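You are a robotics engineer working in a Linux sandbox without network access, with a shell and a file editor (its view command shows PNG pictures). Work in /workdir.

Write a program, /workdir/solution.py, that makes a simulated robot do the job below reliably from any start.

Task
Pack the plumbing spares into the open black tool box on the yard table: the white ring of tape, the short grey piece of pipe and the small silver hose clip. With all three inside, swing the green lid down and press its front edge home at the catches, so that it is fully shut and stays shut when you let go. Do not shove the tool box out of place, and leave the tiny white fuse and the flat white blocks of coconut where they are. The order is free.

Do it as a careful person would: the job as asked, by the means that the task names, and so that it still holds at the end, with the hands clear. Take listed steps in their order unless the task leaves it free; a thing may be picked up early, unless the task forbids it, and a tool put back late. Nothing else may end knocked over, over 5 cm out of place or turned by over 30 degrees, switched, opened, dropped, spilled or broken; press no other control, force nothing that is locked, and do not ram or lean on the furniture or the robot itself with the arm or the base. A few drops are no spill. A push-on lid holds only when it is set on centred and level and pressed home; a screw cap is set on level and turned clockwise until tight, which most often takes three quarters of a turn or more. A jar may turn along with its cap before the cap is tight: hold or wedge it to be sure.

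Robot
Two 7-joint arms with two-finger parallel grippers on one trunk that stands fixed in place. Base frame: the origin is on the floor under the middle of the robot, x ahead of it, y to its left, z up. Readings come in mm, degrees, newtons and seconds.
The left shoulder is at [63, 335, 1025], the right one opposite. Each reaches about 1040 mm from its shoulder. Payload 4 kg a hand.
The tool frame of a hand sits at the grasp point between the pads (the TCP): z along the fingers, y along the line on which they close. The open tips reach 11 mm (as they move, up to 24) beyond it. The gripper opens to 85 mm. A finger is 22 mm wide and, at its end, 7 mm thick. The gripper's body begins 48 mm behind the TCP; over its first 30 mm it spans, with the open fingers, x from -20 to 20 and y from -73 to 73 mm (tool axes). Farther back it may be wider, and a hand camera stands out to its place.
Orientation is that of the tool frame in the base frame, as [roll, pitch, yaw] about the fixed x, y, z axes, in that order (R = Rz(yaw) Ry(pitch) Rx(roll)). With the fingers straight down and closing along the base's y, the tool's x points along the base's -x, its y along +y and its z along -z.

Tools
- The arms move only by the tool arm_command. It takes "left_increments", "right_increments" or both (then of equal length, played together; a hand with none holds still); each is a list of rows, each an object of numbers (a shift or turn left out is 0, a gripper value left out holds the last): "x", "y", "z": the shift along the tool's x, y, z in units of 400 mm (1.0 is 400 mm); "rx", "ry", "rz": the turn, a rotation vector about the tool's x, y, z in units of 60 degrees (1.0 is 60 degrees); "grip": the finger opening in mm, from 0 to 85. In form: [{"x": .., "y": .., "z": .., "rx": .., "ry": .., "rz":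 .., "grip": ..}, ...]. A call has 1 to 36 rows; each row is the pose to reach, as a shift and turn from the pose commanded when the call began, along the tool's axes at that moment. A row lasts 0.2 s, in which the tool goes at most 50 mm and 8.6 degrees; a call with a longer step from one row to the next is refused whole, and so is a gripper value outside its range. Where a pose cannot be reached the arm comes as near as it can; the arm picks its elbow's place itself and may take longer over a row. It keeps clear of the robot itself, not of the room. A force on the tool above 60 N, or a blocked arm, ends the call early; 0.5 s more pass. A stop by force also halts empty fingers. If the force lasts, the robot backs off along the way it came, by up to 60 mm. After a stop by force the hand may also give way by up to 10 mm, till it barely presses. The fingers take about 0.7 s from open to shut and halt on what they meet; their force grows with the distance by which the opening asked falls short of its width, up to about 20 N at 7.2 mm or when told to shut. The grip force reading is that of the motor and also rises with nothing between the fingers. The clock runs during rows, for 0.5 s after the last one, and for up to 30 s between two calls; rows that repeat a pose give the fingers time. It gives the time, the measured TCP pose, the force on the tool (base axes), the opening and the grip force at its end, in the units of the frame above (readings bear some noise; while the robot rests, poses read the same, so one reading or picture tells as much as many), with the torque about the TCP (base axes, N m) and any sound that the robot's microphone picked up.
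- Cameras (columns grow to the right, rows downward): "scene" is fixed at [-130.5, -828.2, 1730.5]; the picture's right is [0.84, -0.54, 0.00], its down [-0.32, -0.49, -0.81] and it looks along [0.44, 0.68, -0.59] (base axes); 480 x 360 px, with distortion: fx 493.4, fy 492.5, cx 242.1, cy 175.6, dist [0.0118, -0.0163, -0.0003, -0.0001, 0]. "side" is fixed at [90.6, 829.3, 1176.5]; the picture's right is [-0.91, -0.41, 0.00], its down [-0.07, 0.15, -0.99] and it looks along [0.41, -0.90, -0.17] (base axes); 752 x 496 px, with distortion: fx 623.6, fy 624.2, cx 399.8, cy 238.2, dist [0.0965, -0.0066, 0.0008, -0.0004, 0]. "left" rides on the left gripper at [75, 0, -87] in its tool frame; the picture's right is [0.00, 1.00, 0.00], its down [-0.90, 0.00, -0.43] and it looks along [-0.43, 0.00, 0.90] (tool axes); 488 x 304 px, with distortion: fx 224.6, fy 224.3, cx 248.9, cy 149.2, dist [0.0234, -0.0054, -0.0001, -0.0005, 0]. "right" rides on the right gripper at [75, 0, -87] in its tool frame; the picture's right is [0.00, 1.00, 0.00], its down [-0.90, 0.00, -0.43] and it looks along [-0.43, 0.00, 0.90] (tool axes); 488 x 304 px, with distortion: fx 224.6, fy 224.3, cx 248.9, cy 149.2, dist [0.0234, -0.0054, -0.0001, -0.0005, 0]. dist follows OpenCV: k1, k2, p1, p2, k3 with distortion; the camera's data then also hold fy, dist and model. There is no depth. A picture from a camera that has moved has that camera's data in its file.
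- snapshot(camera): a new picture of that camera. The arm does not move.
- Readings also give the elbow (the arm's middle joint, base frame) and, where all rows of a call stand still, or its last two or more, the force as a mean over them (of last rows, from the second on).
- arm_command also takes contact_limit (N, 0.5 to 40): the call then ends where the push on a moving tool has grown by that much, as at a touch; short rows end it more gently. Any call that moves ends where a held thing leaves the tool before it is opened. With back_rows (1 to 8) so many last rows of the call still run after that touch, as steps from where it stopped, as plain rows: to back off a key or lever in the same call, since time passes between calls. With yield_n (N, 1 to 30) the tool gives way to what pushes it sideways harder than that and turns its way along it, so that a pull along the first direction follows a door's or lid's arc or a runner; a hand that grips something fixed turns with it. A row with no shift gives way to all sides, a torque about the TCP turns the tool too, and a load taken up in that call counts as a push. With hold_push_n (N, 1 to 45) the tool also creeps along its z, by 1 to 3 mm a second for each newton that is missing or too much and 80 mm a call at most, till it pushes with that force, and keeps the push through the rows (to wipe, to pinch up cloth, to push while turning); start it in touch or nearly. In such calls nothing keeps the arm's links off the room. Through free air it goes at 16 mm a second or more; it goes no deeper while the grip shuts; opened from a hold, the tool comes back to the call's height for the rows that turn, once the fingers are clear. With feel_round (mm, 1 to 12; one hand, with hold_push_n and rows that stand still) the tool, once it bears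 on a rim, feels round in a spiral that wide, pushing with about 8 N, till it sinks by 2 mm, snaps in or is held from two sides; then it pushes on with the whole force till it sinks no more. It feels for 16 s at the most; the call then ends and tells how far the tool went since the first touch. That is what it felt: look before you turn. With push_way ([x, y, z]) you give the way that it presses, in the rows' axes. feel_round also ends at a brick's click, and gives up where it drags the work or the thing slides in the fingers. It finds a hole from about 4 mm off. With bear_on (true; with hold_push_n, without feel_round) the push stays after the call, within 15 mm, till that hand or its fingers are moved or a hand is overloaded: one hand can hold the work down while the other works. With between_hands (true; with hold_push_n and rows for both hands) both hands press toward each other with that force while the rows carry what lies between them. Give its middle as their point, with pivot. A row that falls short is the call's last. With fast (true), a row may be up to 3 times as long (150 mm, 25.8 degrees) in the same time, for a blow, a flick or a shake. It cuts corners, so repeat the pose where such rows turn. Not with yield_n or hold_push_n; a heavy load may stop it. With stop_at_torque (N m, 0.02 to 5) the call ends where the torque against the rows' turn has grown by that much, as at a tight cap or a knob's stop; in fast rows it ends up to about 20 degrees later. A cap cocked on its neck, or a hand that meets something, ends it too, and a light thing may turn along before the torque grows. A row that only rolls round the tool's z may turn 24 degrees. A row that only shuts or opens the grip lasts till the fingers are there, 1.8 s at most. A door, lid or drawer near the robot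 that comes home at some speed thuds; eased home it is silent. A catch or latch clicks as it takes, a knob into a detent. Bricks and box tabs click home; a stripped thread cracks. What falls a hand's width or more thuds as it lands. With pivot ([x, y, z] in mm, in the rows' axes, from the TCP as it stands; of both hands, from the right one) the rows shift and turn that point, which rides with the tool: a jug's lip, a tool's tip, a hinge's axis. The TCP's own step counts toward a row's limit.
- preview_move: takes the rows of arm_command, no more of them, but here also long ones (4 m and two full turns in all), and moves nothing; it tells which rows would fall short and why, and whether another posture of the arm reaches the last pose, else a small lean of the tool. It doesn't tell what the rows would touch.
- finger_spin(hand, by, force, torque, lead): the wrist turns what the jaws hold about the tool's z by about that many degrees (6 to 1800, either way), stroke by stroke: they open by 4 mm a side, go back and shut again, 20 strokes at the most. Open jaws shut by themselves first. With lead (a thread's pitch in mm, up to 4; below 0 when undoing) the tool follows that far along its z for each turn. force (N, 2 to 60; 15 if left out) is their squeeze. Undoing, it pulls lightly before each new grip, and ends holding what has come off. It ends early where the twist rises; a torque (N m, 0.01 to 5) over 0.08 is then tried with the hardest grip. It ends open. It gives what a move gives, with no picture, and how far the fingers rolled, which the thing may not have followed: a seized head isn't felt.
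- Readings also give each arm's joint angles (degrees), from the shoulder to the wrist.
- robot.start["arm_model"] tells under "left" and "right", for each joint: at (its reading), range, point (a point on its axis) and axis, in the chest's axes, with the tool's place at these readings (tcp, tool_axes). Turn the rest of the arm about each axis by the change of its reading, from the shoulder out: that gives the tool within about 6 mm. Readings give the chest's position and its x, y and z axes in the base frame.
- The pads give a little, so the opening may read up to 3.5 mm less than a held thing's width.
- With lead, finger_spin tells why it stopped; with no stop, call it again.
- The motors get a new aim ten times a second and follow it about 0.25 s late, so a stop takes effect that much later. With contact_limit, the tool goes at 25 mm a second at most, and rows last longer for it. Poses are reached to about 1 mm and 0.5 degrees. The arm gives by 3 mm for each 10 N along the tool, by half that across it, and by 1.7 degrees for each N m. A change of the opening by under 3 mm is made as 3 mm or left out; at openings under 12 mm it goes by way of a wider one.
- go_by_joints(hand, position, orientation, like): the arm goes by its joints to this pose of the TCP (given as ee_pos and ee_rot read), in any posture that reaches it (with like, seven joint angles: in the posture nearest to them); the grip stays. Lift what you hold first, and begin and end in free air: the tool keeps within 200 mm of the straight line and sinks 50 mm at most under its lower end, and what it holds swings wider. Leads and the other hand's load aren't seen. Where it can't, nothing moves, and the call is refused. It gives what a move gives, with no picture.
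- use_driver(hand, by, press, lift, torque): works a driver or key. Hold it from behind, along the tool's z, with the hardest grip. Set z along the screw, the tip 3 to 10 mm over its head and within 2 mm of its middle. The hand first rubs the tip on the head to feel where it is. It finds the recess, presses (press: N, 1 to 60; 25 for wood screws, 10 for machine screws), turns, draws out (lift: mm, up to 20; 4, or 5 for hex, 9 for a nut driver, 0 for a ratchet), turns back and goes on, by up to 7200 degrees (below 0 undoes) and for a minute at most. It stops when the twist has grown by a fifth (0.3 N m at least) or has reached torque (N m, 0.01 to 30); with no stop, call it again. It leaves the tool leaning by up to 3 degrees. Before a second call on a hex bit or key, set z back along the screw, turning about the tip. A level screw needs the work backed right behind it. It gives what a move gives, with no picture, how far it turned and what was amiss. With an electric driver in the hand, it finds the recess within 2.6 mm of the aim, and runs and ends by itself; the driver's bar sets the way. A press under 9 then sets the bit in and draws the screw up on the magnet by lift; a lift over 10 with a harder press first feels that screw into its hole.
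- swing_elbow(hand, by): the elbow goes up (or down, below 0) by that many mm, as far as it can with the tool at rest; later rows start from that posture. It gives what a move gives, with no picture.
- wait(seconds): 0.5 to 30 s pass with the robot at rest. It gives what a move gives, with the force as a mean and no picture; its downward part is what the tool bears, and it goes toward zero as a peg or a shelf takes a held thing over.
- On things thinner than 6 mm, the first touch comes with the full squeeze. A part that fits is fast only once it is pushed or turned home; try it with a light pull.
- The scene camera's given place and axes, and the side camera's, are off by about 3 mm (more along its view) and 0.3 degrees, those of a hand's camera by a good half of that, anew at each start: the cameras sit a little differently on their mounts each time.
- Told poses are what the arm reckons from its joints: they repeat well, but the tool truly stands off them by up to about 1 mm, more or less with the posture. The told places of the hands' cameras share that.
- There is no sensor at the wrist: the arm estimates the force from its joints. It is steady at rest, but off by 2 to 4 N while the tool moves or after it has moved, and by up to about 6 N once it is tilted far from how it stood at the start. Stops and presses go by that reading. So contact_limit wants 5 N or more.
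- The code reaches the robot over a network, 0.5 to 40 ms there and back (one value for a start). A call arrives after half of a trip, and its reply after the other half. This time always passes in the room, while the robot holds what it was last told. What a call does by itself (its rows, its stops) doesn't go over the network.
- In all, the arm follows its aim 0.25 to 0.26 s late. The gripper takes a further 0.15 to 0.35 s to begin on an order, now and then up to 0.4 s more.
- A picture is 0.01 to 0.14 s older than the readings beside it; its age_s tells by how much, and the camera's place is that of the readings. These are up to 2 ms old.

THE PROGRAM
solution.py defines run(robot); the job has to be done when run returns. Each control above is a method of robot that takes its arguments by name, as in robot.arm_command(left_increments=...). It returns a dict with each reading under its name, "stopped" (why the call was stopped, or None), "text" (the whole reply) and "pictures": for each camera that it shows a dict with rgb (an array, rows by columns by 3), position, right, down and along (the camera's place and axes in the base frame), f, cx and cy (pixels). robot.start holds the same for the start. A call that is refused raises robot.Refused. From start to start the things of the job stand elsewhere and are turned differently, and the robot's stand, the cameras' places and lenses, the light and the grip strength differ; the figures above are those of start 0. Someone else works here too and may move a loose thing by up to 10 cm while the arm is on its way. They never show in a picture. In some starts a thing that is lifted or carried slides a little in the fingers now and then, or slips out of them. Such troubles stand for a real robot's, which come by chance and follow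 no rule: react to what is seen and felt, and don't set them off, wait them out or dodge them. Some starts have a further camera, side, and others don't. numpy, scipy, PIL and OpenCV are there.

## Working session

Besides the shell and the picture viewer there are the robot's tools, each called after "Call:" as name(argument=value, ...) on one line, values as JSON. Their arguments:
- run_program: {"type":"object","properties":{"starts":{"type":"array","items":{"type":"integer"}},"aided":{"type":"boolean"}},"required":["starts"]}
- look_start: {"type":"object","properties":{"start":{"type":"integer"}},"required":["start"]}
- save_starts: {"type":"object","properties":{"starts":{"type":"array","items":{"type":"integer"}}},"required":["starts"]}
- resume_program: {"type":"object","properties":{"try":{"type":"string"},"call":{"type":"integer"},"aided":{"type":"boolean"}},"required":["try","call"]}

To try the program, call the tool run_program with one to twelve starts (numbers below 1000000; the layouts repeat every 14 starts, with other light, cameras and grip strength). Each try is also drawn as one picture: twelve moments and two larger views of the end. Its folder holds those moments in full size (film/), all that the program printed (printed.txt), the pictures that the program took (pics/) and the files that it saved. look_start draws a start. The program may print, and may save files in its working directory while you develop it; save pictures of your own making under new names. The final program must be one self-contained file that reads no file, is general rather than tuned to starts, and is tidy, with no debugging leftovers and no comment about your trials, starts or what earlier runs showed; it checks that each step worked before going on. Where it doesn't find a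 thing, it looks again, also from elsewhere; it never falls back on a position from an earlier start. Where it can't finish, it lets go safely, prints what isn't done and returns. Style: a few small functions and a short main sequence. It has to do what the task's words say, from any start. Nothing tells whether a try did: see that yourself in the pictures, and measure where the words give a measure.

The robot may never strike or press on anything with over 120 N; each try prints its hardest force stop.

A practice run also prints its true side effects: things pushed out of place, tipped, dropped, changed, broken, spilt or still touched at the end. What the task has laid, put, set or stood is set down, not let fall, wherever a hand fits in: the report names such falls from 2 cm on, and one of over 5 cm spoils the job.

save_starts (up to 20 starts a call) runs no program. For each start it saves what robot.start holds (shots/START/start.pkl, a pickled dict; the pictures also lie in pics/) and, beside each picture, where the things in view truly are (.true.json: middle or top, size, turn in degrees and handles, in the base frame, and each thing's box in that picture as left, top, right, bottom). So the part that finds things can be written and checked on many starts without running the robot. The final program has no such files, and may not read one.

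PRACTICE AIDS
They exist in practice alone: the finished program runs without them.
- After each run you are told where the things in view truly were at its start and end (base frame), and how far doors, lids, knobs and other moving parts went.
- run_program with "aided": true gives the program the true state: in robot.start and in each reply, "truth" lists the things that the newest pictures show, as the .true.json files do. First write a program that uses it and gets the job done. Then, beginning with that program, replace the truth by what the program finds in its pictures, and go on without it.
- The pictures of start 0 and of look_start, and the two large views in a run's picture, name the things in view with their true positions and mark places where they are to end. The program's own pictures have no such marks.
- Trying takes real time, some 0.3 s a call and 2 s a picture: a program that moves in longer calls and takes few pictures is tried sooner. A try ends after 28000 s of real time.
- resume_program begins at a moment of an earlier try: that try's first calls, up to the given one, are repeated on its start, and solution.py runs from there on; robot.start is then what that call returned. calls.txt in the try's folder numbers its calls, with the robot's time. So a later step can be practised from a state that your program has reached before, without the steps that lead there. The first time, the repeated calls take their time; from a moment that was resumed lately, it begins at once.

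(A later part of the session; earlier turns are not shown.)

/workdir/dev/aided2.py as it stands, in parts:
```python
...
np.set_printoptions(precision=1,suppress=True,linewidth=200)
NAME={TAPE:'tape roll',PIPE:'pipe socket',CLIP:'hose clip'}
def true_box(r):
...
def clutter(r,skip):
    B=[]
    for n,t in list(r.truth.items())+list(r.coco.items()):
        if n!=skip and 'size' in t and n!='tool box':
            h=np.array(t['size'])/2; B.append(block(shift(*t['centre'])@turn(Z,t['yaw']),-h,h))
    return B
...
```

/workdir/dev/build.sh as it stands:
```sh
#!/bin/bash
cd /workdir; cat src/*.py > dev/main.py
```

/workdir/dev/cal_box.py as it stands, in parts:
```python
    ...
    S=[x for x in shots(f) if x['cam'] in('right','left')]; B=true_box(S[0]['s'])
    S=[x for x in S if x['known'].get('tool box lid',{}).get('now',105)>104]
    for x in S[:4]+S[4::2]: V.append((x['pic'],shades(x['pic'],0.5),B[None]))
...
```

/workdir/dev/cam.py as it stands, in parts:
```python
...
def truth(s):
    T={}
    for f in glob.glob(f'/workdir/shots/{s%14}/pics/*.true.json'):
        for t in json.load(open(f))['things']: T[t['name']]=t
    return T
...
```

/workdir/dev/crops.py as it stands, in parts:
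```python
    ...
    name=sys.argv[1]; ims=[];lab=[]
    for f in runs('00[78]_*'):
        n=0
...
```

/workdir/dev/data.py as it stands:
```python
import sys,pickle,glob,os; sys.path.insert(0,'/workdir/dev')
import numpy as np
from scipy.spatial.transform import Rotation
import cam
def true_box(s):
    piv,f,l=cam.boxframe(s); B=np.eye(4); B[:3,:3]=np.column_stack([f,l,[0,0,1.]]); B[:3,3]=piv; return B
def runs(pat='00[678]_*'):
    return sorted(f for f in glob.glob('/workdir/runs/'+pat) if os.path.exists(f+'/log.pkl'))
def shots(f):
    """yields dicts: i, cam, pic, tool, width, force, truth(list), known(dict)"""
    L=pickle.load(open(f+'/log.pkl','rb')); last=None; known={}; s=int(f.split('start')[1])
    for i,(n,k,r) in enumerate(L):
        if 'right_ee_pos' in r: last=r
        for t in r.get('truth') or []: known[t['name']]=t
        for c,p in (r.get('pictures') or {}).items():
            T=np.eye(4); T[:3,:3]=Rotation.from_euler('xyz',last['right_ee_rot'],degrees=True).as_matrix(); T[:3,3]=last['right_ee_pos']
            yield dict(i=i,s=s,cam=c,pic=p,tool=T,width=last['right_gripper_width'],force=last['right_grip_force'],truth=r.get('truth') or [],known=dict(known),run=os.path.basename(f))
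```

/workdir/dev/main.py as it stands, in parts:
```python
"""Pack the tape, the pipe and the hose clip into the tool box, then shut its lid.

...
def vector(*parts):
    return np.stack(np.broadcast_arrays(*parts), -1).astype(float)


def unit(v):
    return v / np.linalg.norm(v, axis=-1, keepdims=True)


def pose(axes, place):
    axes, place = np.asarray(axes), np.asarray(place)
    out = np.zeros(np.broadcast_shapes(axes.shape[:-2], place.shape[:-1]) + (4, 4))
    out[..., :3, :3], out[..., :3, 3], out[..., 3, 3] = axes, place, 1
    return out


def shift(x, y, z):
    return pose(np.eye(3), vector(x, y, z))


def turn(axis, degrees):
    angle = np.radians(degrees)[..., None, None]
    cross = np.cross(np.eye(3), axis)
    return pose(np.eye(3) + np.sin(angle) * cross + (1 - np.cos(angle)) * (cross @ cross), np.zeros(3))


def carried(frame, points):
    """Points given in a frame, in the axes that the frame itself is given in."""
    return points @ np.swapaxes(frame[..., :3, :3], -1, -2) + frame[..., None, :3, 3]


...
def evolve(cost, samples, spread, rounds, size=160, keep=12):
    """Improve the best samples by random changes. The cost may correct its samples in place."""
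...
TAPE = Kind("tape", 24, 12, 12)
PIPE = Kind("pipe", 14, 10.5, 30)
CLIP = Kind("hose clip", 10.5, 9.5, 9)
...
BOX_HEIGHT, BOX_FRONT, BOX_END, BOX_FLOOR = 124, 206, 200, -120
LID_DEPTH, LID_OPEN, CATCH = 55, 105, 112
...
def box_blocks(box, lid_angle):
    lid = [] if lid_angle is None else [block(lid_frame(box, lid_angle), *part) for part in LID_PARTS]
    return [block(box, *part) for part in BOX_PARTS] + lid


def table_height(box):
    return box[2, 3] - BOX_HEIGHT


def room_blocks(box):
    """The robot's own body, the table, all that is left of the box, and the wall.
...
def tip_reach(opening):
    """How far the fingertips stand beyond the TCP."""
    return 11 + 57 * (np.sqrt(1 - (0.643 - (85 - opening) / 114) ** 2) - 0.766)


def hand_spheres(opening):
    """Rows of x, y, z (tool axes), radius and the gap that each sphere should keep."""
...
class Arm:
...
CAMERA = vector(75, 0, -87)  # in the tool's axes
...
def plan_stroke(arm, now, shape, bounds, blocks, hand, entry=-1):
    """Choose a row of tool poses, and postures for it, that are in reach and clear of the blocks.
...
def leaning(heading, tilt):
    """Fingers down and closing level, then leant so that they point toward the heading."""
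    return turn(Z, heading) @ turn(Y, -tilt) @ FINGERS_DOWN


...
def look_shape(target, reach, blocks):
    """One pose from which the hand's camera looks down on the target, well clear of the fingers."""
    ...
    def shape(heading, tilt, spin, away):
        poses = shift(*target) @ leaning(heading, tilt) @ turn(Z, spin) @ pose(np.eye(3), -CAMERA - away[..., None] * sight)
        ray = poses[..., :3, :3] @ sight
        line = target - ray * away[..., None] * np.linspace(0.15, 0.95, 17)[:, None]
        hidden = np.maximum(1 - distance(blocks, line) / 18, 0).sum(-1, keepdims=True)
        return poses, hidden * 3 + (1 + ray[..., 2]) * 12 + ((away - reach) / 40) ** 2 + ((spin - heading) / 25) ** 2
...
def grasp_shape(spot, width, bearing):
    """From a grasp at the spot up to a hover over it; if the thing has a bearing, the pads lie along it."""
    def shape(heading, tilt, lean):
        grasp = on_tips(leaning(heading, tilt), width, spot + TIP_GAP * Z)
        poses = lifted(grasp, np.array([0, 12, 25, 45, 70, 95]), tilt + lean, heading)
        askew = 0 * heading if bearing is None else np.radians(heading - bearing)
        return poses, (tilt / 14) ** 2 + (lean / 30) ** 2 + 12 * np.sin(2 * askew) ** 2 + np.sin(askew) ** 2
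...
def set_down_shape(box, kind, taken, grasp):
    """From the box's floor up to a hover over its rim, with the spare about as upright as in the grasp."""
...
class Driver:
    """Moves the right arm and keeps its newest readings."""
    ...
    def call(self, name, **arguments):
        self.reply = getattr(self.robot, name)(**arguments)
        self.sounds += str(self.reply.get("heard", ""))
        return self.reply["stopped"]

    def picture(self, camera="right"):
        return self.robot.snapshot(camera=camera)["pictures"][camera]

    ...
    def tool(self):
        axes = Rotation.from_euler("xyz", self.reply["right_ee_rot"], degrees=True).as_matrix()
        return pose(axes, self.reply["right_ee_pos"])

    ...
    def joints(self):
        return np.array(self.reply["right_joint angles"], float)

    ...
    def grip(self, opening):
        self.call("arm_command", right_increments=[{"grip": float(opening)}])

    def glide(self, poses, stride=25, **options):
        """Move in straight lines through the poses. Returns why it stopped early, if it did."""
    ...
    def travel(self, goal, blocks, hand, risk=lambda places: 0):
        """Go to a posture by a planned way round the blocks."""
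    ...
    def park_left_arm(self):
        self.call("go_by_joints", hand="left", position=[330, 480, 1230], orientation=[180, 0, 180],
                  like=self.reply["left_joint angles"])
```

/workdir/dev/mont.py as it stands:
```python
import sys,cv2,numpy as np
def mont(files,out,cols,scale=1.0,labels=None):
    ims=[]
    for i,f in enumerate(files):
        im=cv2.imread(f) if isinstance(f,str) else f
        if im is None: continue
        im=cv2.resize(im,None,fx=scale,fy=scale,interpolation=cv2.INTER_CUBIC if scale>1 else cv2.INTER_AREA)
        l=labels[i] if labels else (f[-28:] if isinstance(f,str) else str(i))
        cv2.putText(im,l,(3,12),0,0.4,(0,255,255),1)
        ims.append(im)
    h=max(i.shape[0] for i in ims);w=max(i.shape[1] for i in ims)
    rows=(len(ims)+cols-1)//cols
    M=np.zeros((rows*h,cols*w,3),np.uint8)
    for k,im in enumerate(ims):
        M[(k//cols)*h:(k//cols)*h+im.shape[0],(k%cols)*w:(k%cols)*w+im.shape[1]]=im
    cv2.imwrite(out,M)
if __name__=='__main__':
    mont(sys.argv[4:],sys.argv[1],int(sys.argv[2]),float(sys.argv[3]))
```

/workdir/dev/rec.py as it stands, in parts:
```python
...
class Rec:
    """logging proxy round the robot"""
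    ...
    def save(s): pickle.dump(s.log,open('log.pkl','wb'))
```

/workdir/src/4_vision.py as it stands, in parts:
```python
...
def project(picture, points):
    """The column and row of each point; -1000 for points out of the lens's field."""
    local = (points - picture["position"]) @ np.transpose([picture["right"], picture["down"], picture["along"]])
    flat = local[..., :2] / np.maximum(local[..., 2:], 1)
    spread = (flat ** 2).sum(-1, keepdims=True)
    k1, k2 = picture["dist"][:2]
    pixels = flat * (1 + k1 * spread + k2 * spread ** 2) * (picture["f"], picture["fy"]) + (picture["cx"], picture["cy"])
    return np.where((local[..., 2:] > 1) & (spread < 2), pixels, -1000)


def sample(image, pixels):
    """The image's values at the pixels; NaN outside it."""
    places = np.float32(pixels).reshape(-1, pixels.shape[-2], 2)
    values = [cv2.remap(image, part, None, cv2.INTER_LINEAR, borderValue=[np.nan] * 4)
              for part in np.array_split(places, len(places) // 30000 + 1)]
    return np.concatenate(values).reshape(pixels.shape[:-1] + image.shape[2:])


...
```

View /workdir/view/a.png

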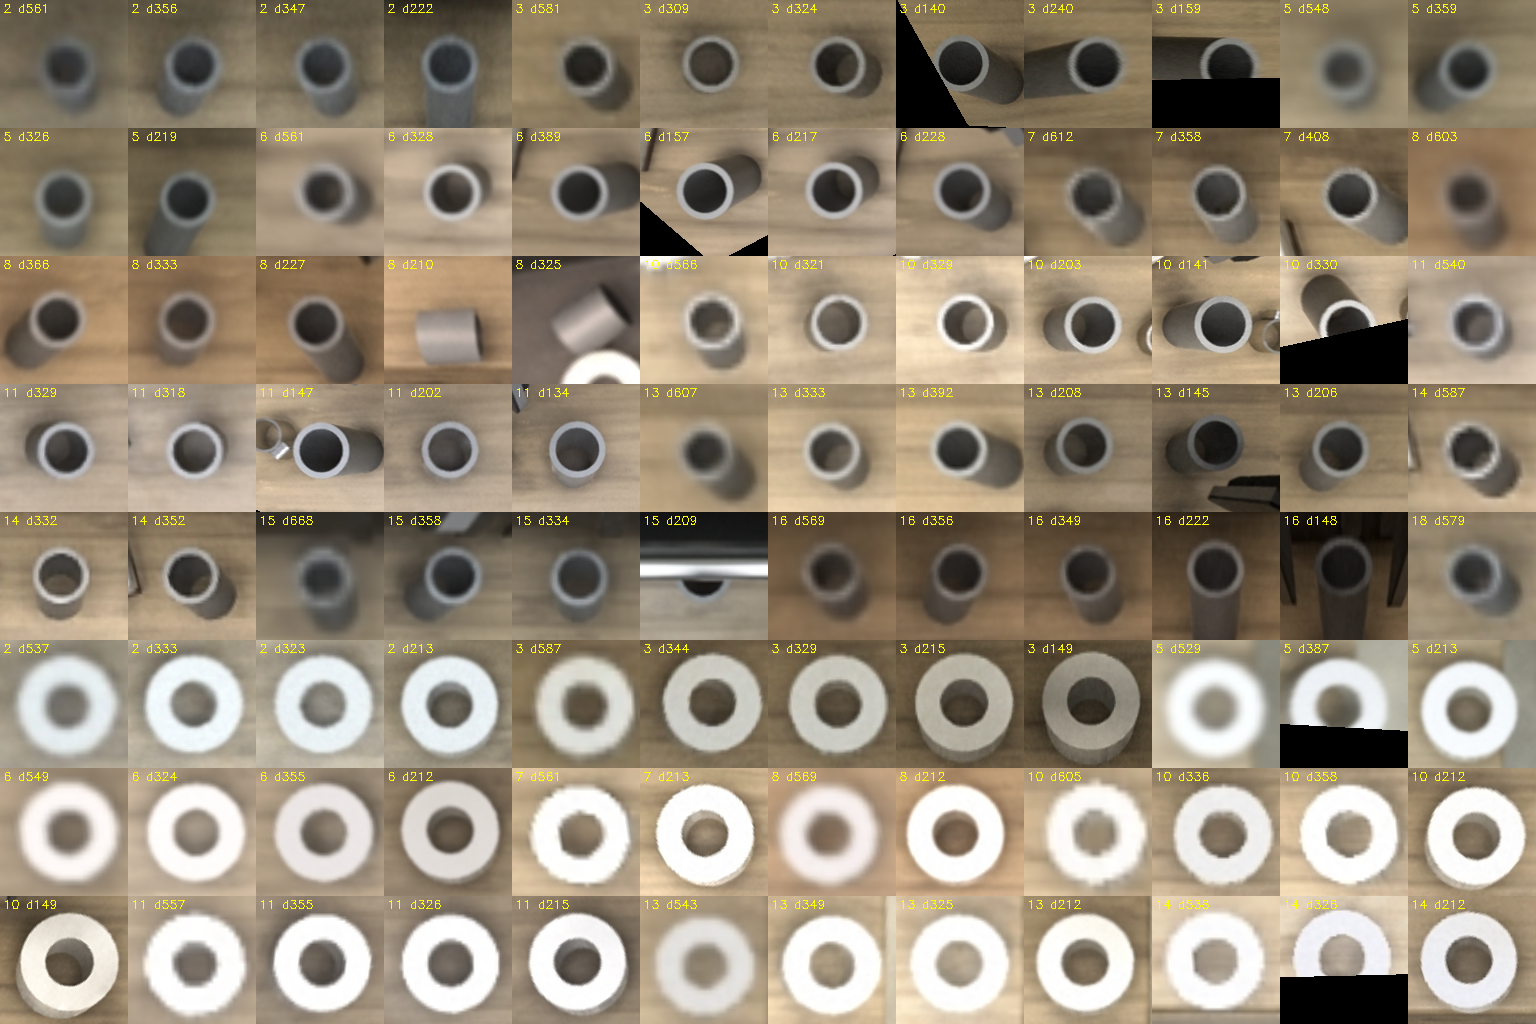

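```bash
cd /workdir; cat >> src/4_vision.py <<'E'
# ---------------------------------------------------------------- finding the spares

Spare = namedtuple("Spare", "kind spot bearing lying match")


def edge_field(picture, opening, blur):
    """Each pixel's edge direction, as the cosine and sine of twice its angle, faded where edges are faint."""
    red, green, blue = cv2.split(np.log(cv2.GaussianBlur(np.float32(picture["rgb"]), (0, 0), blur) + 20))
    channels = cv2.merge([(red + green + blue) / 3, blue - red])
    dx, dy = cv2.Sobel(channels, -1, 1, 0, scale=blur / 8), cv2.Sobel(channels, -1, 0, 1, scale=blur / 8)
    tensor = cv2.merge([(dy * dy - dx * dx).sum(-1), (-2 * dx * dy).sum(-1), (dx * dx + dy * dy).sum(-1)])
    tensor = cv2.GaussianBlur(tensor, (0, 0), 0.6 * blur)
    field = tensor[..., :2] / (tensor[..., 2:] + 0.018 ** 2)
    fingertips = project(picture, carried(camera_tool(picture), vector(11, [-opening / 2, opening / 2], tip_reach(opening))))
    (left, top), (right, _) = fingertips.astype(int)
    field[top - 3:, :left + 3] = field[top - 3:, right - 3:] = field[top + 70:] = 0
    return field


def camera_tool(picture):
    """The pose of the tool that a hand's camera rides on."""
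    axes = np.transpose([-np.array(picture["down"]), picture["right"], picture["along"]])
    return pose(axes, picture["position"]) @ turn(Y, 25.4) @ shift(*-CAMERA)


def line_match(picture, field, lines):
    """The length of the lines in the picture, and how much of it runs along edges."""
    pixels = project(picture, lines)
    run = np.diff(pixels, axis=-2)
    length = np.clip(np.linalg.norm(run, axis=-1), 1e-6, 30)
    doubled = vector(run[..., 0] ** 2 - run[..., 1] ** 2, 2 * run[..., 0] * run[..., 1]) / length[..., None]
    edges = np.nan_to_num(sample(field, pixels[..., 1:, :] - run / 2))
    return np.stack([length.sum(-1), (edges * doubled).sum((-1, -2))])


def tube_lines(kind, frames, eye):
    """The bore's mouth and the outline of a tube along each frame's z, as seen from the eye."""
    local = carried(np.linalg.inv(frames), eye[None])[:, 0]
    facing = frames @ turn(Z, np.degrees(np.arctan2(local[:, 1], local[:, 0])))
    facing[:, :3, 2] *= np.sign(local[:, 2:])
    angles = np.radians(np.r_[np.linspace(-90, 270, 17), 270, 270, np.linspace(270, 450, 7), 90, 90, 90])
    heights = np.r_[[3] * 17, 1, -1, [-3] * 7, -1, 1, 3] * kind.height / 6
    circle = vector(np.cos(angles), np.sin(angles), 0)
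    return [carried(facing, circle * radius + heights[:, None] * Z)[:, :count]
            for radius, count in ((kind.bore, 17), (kind.radius, None))]


def spare_match(picture, field, kind, lying, spots, bearings):
    """How well a spare that rests on each of the spots shows in the picture, from -1 to 1."""
    rise = kind.radius if lying else kind.height / 2
    frames = shift(*(spots + rise * Z).T) @ turn(Z, bearings) @ turn(Y, 90.0 * lying)
    length, matched = sum(line_match(picture, field, lines) for lines in tube_lines(kind, frames, np.array(picture["position"])))
    return matched / (length + 5)


E
dev/build.sh; cd dev; cat > t_sp.py <<'E'
import sys,time; sys.path.insert(0,'/workdir/dev')
from main import *
from data import *
from mont import mont
np.set_printoptions(precision=2,suppress=True,linewidth=200)
KIND={'tape roll':TAPE,'pipe socket':PIPE,'hose clip':CLIP}
def cases(pat='00[78]_*'):
    for f in runs(pat):
        for x in shots(f):
            if x['cam']!='right' or x['force']>10 or not x['truth']: continue
            yield x
def ring_centre(t):
    c=np.array(t['centre'],float); lying=45<t['tilt']<135; k=KIND[t['name']]
    if k is CLIP and not lying: a=np.radians(t['yaw']); c[:2]-=3.3*np.array([np.cos(a),np.sin(a)])
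    c[2]=724 if c[2]-(k.radius if lying else k.height/2)>721.9 else 720
    return c,lying
if __name__=='__main__':
    R=[]
    x=next(cases()); print(camera_tool(x['pic'])-x['tool'])
    for x in cases():
        p=x['pic']; F=edge_field(p,x['width'],0.8)
        for t in x['truth']:
            if t['name'] not in KIND: continue
            k=KIND[t['name']]; c,ly=ring_centre(t); uv=project(p,c[None])[0]
            if not(15<uv[0]<473 and 15<uv[1]<160): continue
            g=np.arange(-6,6.1,0.75); S=(c+vector(g[:,None],g,0)).reshape(-1,3)
            best=max(((m.max(),S[m.argmax()]-c) for b in (np.arange(0,180,10.) if ly else [0.]) for m in [spare_match(p,F,k,ly,S,np.full(len(S),b))]),key=lambda a:a[0])
            R.append((list(KIND).index(t['name']),np.linalg.norm(c-p['position']),c[2]>722,ly,best[0],*best[1][:2],x['s'],x['i']))
    R=np.array(R)
    for k in range(3):
        for box in(0,1):
            for lo,hi in((0,190),(190,270),(270,420),(420,900)):
                r=R[(R[:,0]==k)&(R[:,2]==box)&(R[:,1]>=lo)&(R[:,1]<hi)]
                if len(r): print(k,'box' if box else 'tab',lo,len(r),'score',np.percentile(r[:,4],(0,10,50,100)),'err',np.percentile(np.hypot(r[:,5],r[:,6]),(50,90,100)),[tuple(map(int,a[-2:])) for a in r[np.argsort(r[:,4])[:3]]])
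    print(R[R[:,3]==1])
E
time python t_sp.py
```

```text
[[ 0.   -0.    0.   -0.47]
 [-0.    0.   -0.    0.1 ]
 [-0.   -0.    0.    1.  ]
 [ 0.    0.    0.    0.  ]]
0 tab 0 2 score [0.9 0.9 0.9 0.9] err [2.19 2.6  2.7 ] [(3, 20), (10, 20)]
0 tab 190 17 score [0.92 0.93 0.94 0.95] err [1.68 3.   3.35] [(14, 28), (7, 18), (3, 18)]
0 tab 270 18 score [0.8  0.87 0.93 0.95] err [1.68 3.35 4.74] [(18, 12), (26, 7), (15, 7)]
0 tab 420 17 score [0.7  0.9  0.92 0.93] err [2.25 5.12 6.05] [(26, 12), (10, 0), (13, 0)]
0 box 0 1 score [0.86 0.86 0.86 0.86] err [2.37 2.37 2.37] [(16, 78)]
0 box 190 6 score [0.05 0.07 0.13 0.94] err [4.56 7.34 7.97] [(13, 102), (2, 121), (5, 99)]
0 box 270 51 score [0.02 0.06 0.95 0.96] err [2.25 6.18 8.49] [(15, 101), (5, 101), (26, 128)]
1 tab 0 23 score [0.2  0.55 0.83 0.91] err [1.5  4.4  5.41] [(5, 46), (14, 56), (10, 46)]
1 tab 190 40 score [0.22 0.62 0.88 0.91] err [1.68 3.39 5.71] [(15, 70), (2, 64), (18, 44)]
1 tab 270 37 score [0.07 0.49 0.86 0.9 ] err [2.25 4.04 6.91] [(7, 67), (3, 65), (2, 44)]
1 tab 420 16 score [0.71 0.75 0.79 0.87] err [2.54 4.16 7.5 ] [(15, 0), (13, 0), (8, 0)]
1 box 190 1 score [0.15 0.15 0.15 0.15] err [2.7 2.7 2.7] [(3, 101)]
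1 box 270 28 score [0.01 0.03 0.74 0.92] err [3.05 6.61 8.49] [(6, 111), (6, 109), (15, 99)]
2 tab 0 16 score [0.58 0.64 0.75 0.86] err [2.37 4.19 4.74] [(5, 46), (10, 20), (14, 56)]
2 tab 190 27 score [0.57 0.67 0.81 0.9 ] err [1.68 3.25 4.5 ] [(5, 44), (2, 44), (14, 54)]
2 tab 270 27 score [0.07 0.63 0.75 0.85] err [2.12 4.61 7.97] [(7, 38), (5, 7), (3, 7)]
2 tab 420 15 score [0.48 0.51 0.57 0.77] err [2.25 6.03 7.08] [(5, 0), (10, 0), (2, 0)]
2 box 0 1 score [0.43 0.43 0.43 0.43] err [4.37 4.37 4.37] [(16, 78)]
2 box 190 5 score [0.06 0.06 0.12 0.73] err [6.05 6.62 6.91] [(14, 110), (14, 112), (16, 131)]
2 box 270 49 score [0.02 0.06 0.71 0.9 ] err [3.09 6.71 8.49] [(6, 111), (15, 101), (13, 104)]
[[  1.   222.15   0.     1.     0.74  -1.5    3.     8.    88.  ]
 [  1.   156.69   0.     1.     0.75  -1.5    3.     8.    90.  ]
 [  1.   338.35   1.     1.     0.64   0.75  -1.5    8.   108.  ]
 [  1.   344.06   1.     1.     0.67  -0.75   0.    18.    91.  ]]
real	0m3.681s
user	0m3.700s
sys	0m0.176s
```

```bash
cd /workdir; cat >> src/4_vision.py <<'E'
def hidden(blocks, eye, points):
    """Whether a block stands between the eye and each point."""
    found = np.zeros(len(points), bool)
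    for inverse, half in blocks:
        origin = carried(inverse, eye[None])
        faces = (np.array([[-half], [half]]) - origin) / (carried(inverse, points) - origin + 1e-9)
        found |= np.maximum(faces.min(0).max(-1), 0) < np.minimum(faces.max(0).min(-1), 1)
    return found


def in_box(box, points):
    across, along, _ = carried(np.linalg.inv(box), points).T
    return (across > 0) & (across < BOX_FRONT) & (np.abs(along) < BOX_END)


def resting(box, places):
    """The spots at these x and y, on the table or on the box's floor."""
    spots = vector(places[:, 0], places[:, 1], table_height(box))
    return spots + in_box(box, spots)[:, None] * (BOX_HEIGHT + BOX_FLOOR) * Z


def open_spots(picture, box, rise):
    """Spots all over the picture where a thing that high would be in plain view."""
    height, width = picture["rgb"].shape[:2]
    columns, rows = np.mgrid[0:width:3, 0:0.7 * height:3].reshape(2, -1)
    rays = vector((columns - picture["cx"]) / picture["f"], (rows - picture["cy"]) / picture["fy"], 1)
    rays = rays @ [picture["right"], picture["down"], picture["along"]]
    rays, eye = rays[unit(rays)[:, 2] < -0.45], np.array(picture["position"])
    spots = resting(box, eye + rays * (table_height(box) + rise - eye[2]) / rays[:, 2:])
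    spots = spots[np.all((spots[:, :2] > WORK_AREA[0]) & (spots[:, :2] < WORK_AREA[1]), -1)]
    return spots[~hidden(box_blocks(box, LID_OPEN), eye, spots + rise * Z)]


def find_spare(picture, field, box, kind, lying, spots):
    """The best match for a spare near any of the spots."""
    def cost(samples):
        return -spare_match(picture, field, kind, lying, resting(box, samples), samples[:, 2])

    bearings = np.arange(0, 180, 20) if lying else [0]
    samples = np.concatenate([vector(spots[:, 0], spots[:, 1], bearing) for bearing in bearings])
    costs = np.concatenate([cost(part) for part in np.array_split(samples, len(bearings))])
    best, lowest = evolve(cost, samples[np.argsort(costs)[:30]], np.array([2.5, 2.5, 10 * lying]), 6, size=120, keep=20)
    return Spare(kind, resting(box, best[None])[0], best[2], lying, -lowest)


E
sed -i 's/^Spare = namedtuple.*/&\nWORK_AREA = (220, -330), (950, 420)/' src/4_vision.py
dev/build.sh; cd dev; cat > t_sp2.py <<'E'
from t_sp import *
R=[];IM={}
for n,x in enumerate(cases()):
    if x['known']['tool box lid']['now']<100 or 70<x['width']<80: continue
    p=x['pic']; F=edge_field(p,x['width'],0.8); box=true_box(x['s'])
    things=[(KIND[t['name']],ring_centre(t)[0]) for t in x['known'].values() if t['name'] in KIND]
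    for ki,k in enumerate(KIND.values()):
        for ly in(False,True):
            if ly and n%3: continue
            S=open_spots(p,box,k.radius if ly else k.height/2)
            for kk,c in things: S=S[np.linalg.norm((S-c)[:,:2],axis=1)>kk.radius+k.radius+4]
            if len(S)==0: continue
            r=find_spare(p,F,box,k,ly,S); R.append((ki,ly,r.match,np.linalg.norm(r.spot-p['position'])))
            u,v=project(p,r.spot[None]+5*Z)[0].astype(int); im=np.pad(p['rgb'],((40,40),(40,40),(0,0)))[max(v,0):v+80,max(u,0):u+80,::-1].copy()
            if im.size: IM.setdefault((ki,ly),[]).append((r.match,im,'%.2f %d/%d d%d'%(r.match,x['s'],x['i'],R[-1][3])))
R=np.array(R); ims=[];lab=[]
for key,v in sorted(IM.items()):
    v.sort(key=lambda a:-a[0]); print(key,len(v),np.percentile([a[0] for a in v],(50,90,97,100)))
    ims+=[a[1] for a in v[:12]]; lab+=[a[2] for a in v[:12]]
mont(ims,'/workdir/view/a.png',12,1.6,lab)
E
time python t_sp2.py
```

```text
(0, False) 216 [0.35 0.45 0.47 0.51]
(0, True) 72 [0.63 0.75 0.77 0.78]
(1, False) 216 [0.33 0.44 0.5  0.53]
(1, True) 72 [0.56 0.67 0.71 0.76]
(2, False) 216 [0.41 0.57 0.74 0.82]
(2, True) 72 [0.66 0.74 0.8  0.83]
real	2m3.028s
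user	1m54.452s
sys	0m11.777s
```

View /workdir/view/a.png

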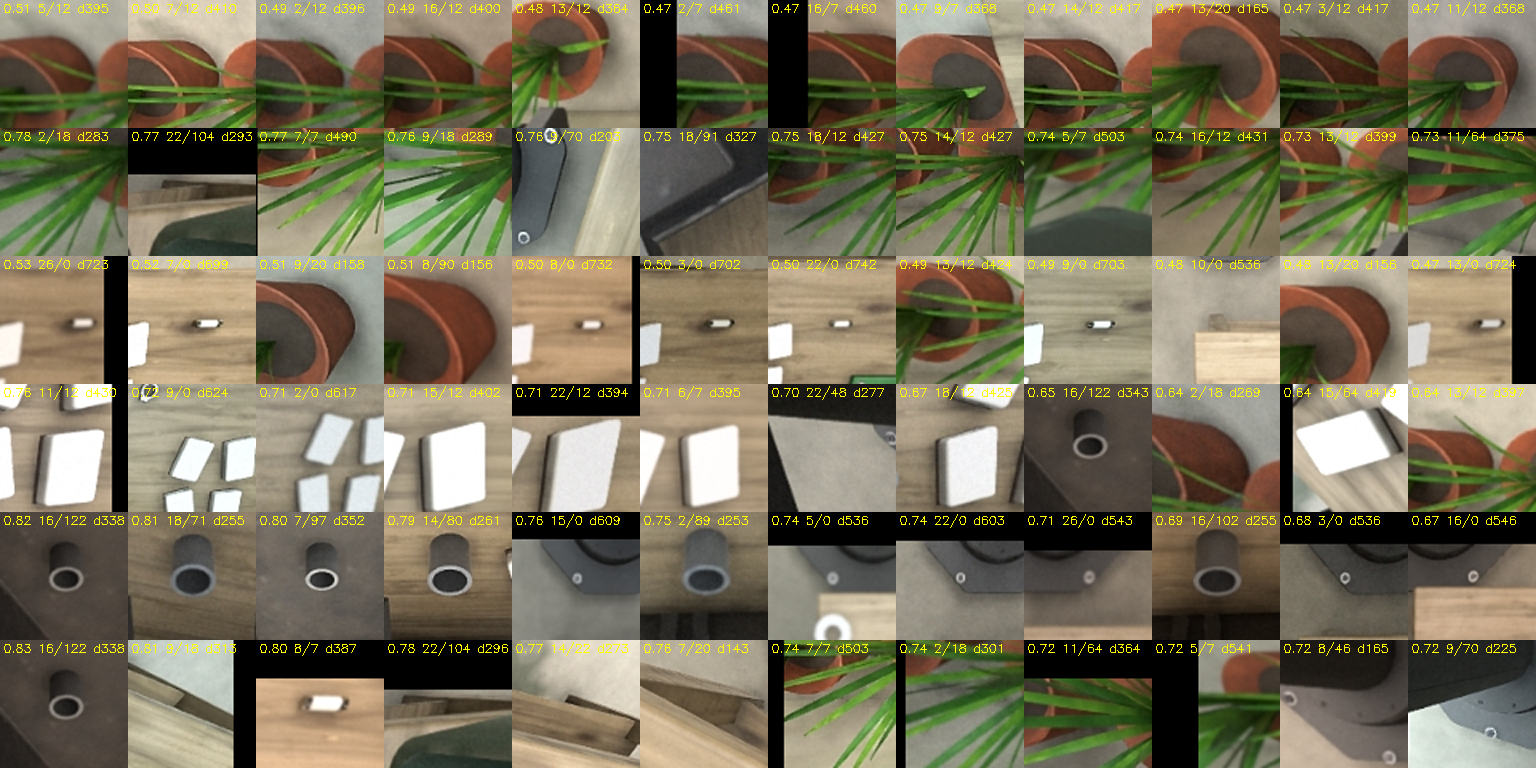

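```bash
cd /workdir; cat > dev/drop1.py <<'E'
import sys; sys.path.insert(0,'/workdir/dev')
from aided2 import *
def job(r):
    d=Driver(r); arm=d.arm; d.park_left_arm(); box=true_box(r); rng=np.random.default_rng(int(abs(d.tool[0,3]*10)))
    B=room_blocks(box)+box_blocks(box,105)
    near=carried(box,vector([0,206],0,0))[:,0].min()
    def look(p,reach=300):
        H=hand_spheres(d.width); st=plan_stroke(arm,d.joints,*look_shape(p,reach,B),B,H); d.travel(st.joints[0],B,H); d.picture()
    for y in(60,-90): look(vector(near-130,y,720))
    for kind,inbox in((PIPE,0),(PIPE,0),(CLIP,0),(TAPE,0),(CLIP,0),(PIPE,0),(TAPE,0),(PIPE,1),(CLIP,1),(TAPE,1),(PIPE,1),(CLIP,1)):
        try:
            op=2*kind.radius+22; H=hand_spheres(op); t=r.truth[NAME[kind]]
            if t['centre'][2]<715 or t.get('gone'): continue
            spot=resting(box,np.array([t['centre']]))[0]; C=clutter(r,NAME[kind])
            g=plan_stroke(arm,d.joints,*grasp_shape(spot,2*kind.radius,t['yaw'] if kind is CLIP else None),B+C,H)
            d.grip(op); d.travel(g.joints[-1],B+C,H); d.picture()
            d.glide(g.poses[-2:1:-1]); d.picture()
            if np.linalg.norm(np.array(r.truth[NAME[kind]]['centre'][:2])-spot[:2])>3: d.glide(g.poses[3:]); continue
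            d.glide([g.poses[1]],stride=8,contact_limit=8); d.glide([g.poses[0]],stride=3,contact_limit=6); d.grip(0); d.glide(g.poses[1:]); w=d.width
            if in_box(box,spot[None])[0]: d.glide([shift(0,0,70)@d.tool])
            if inbox: goal=plan_stroke(arm,d.joints,*set_down_shape(box,kind,[],g.poses[0]),B+C,H).joints[-1]
            else:
                P=shift(near-(200 if box[0,0]>0 else 120),rng.uniform(-20,40),rng.uniform(860,1000))
                goal=plan_stroke(arm,d.joints,lambda h,tl:(P@leaning(h,tl),((tl-rng.uniform(15,35))/10)**2),[(-90,90),(10,40)],B,H).joints[0]
            d.travel(goal,B+C,H); at=d.tool[:3,3]; d.grip(op); d.call('wait',seconds=2); old=r.truth[NAME[kind]]
            look(carried(box,vector([106],-np.sign(box[1,1])*50,-120))[0] if inbox else vector(*at[:2],720),330); d.picture('scene'); t=r.truth[NAME[kind]]
            if t is old: t['gone']=1; print(kind.name,'unseen',at); continue
            print(kind.name,'box'*inbox,'w',w,'h %.0f'%(at[2]-740),'went',np.array(t['centre'])-np.r_[at[:2],720],'tilt',t['tilt'])
            if t['centre'][2]>715: look(resting(box,np.array([t['centre']]))[0],230)
        except Trouble as e: print('TROUBLE',kind.name,e,carried(np.linalg.inv(box),spot[None]))
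def run(robot):
    r=Rec(robot,verbose=False)
    try: job(r)
    finally: r.save()
E
cp dev/drop1.py solution.py
```

```text
(no output)
```

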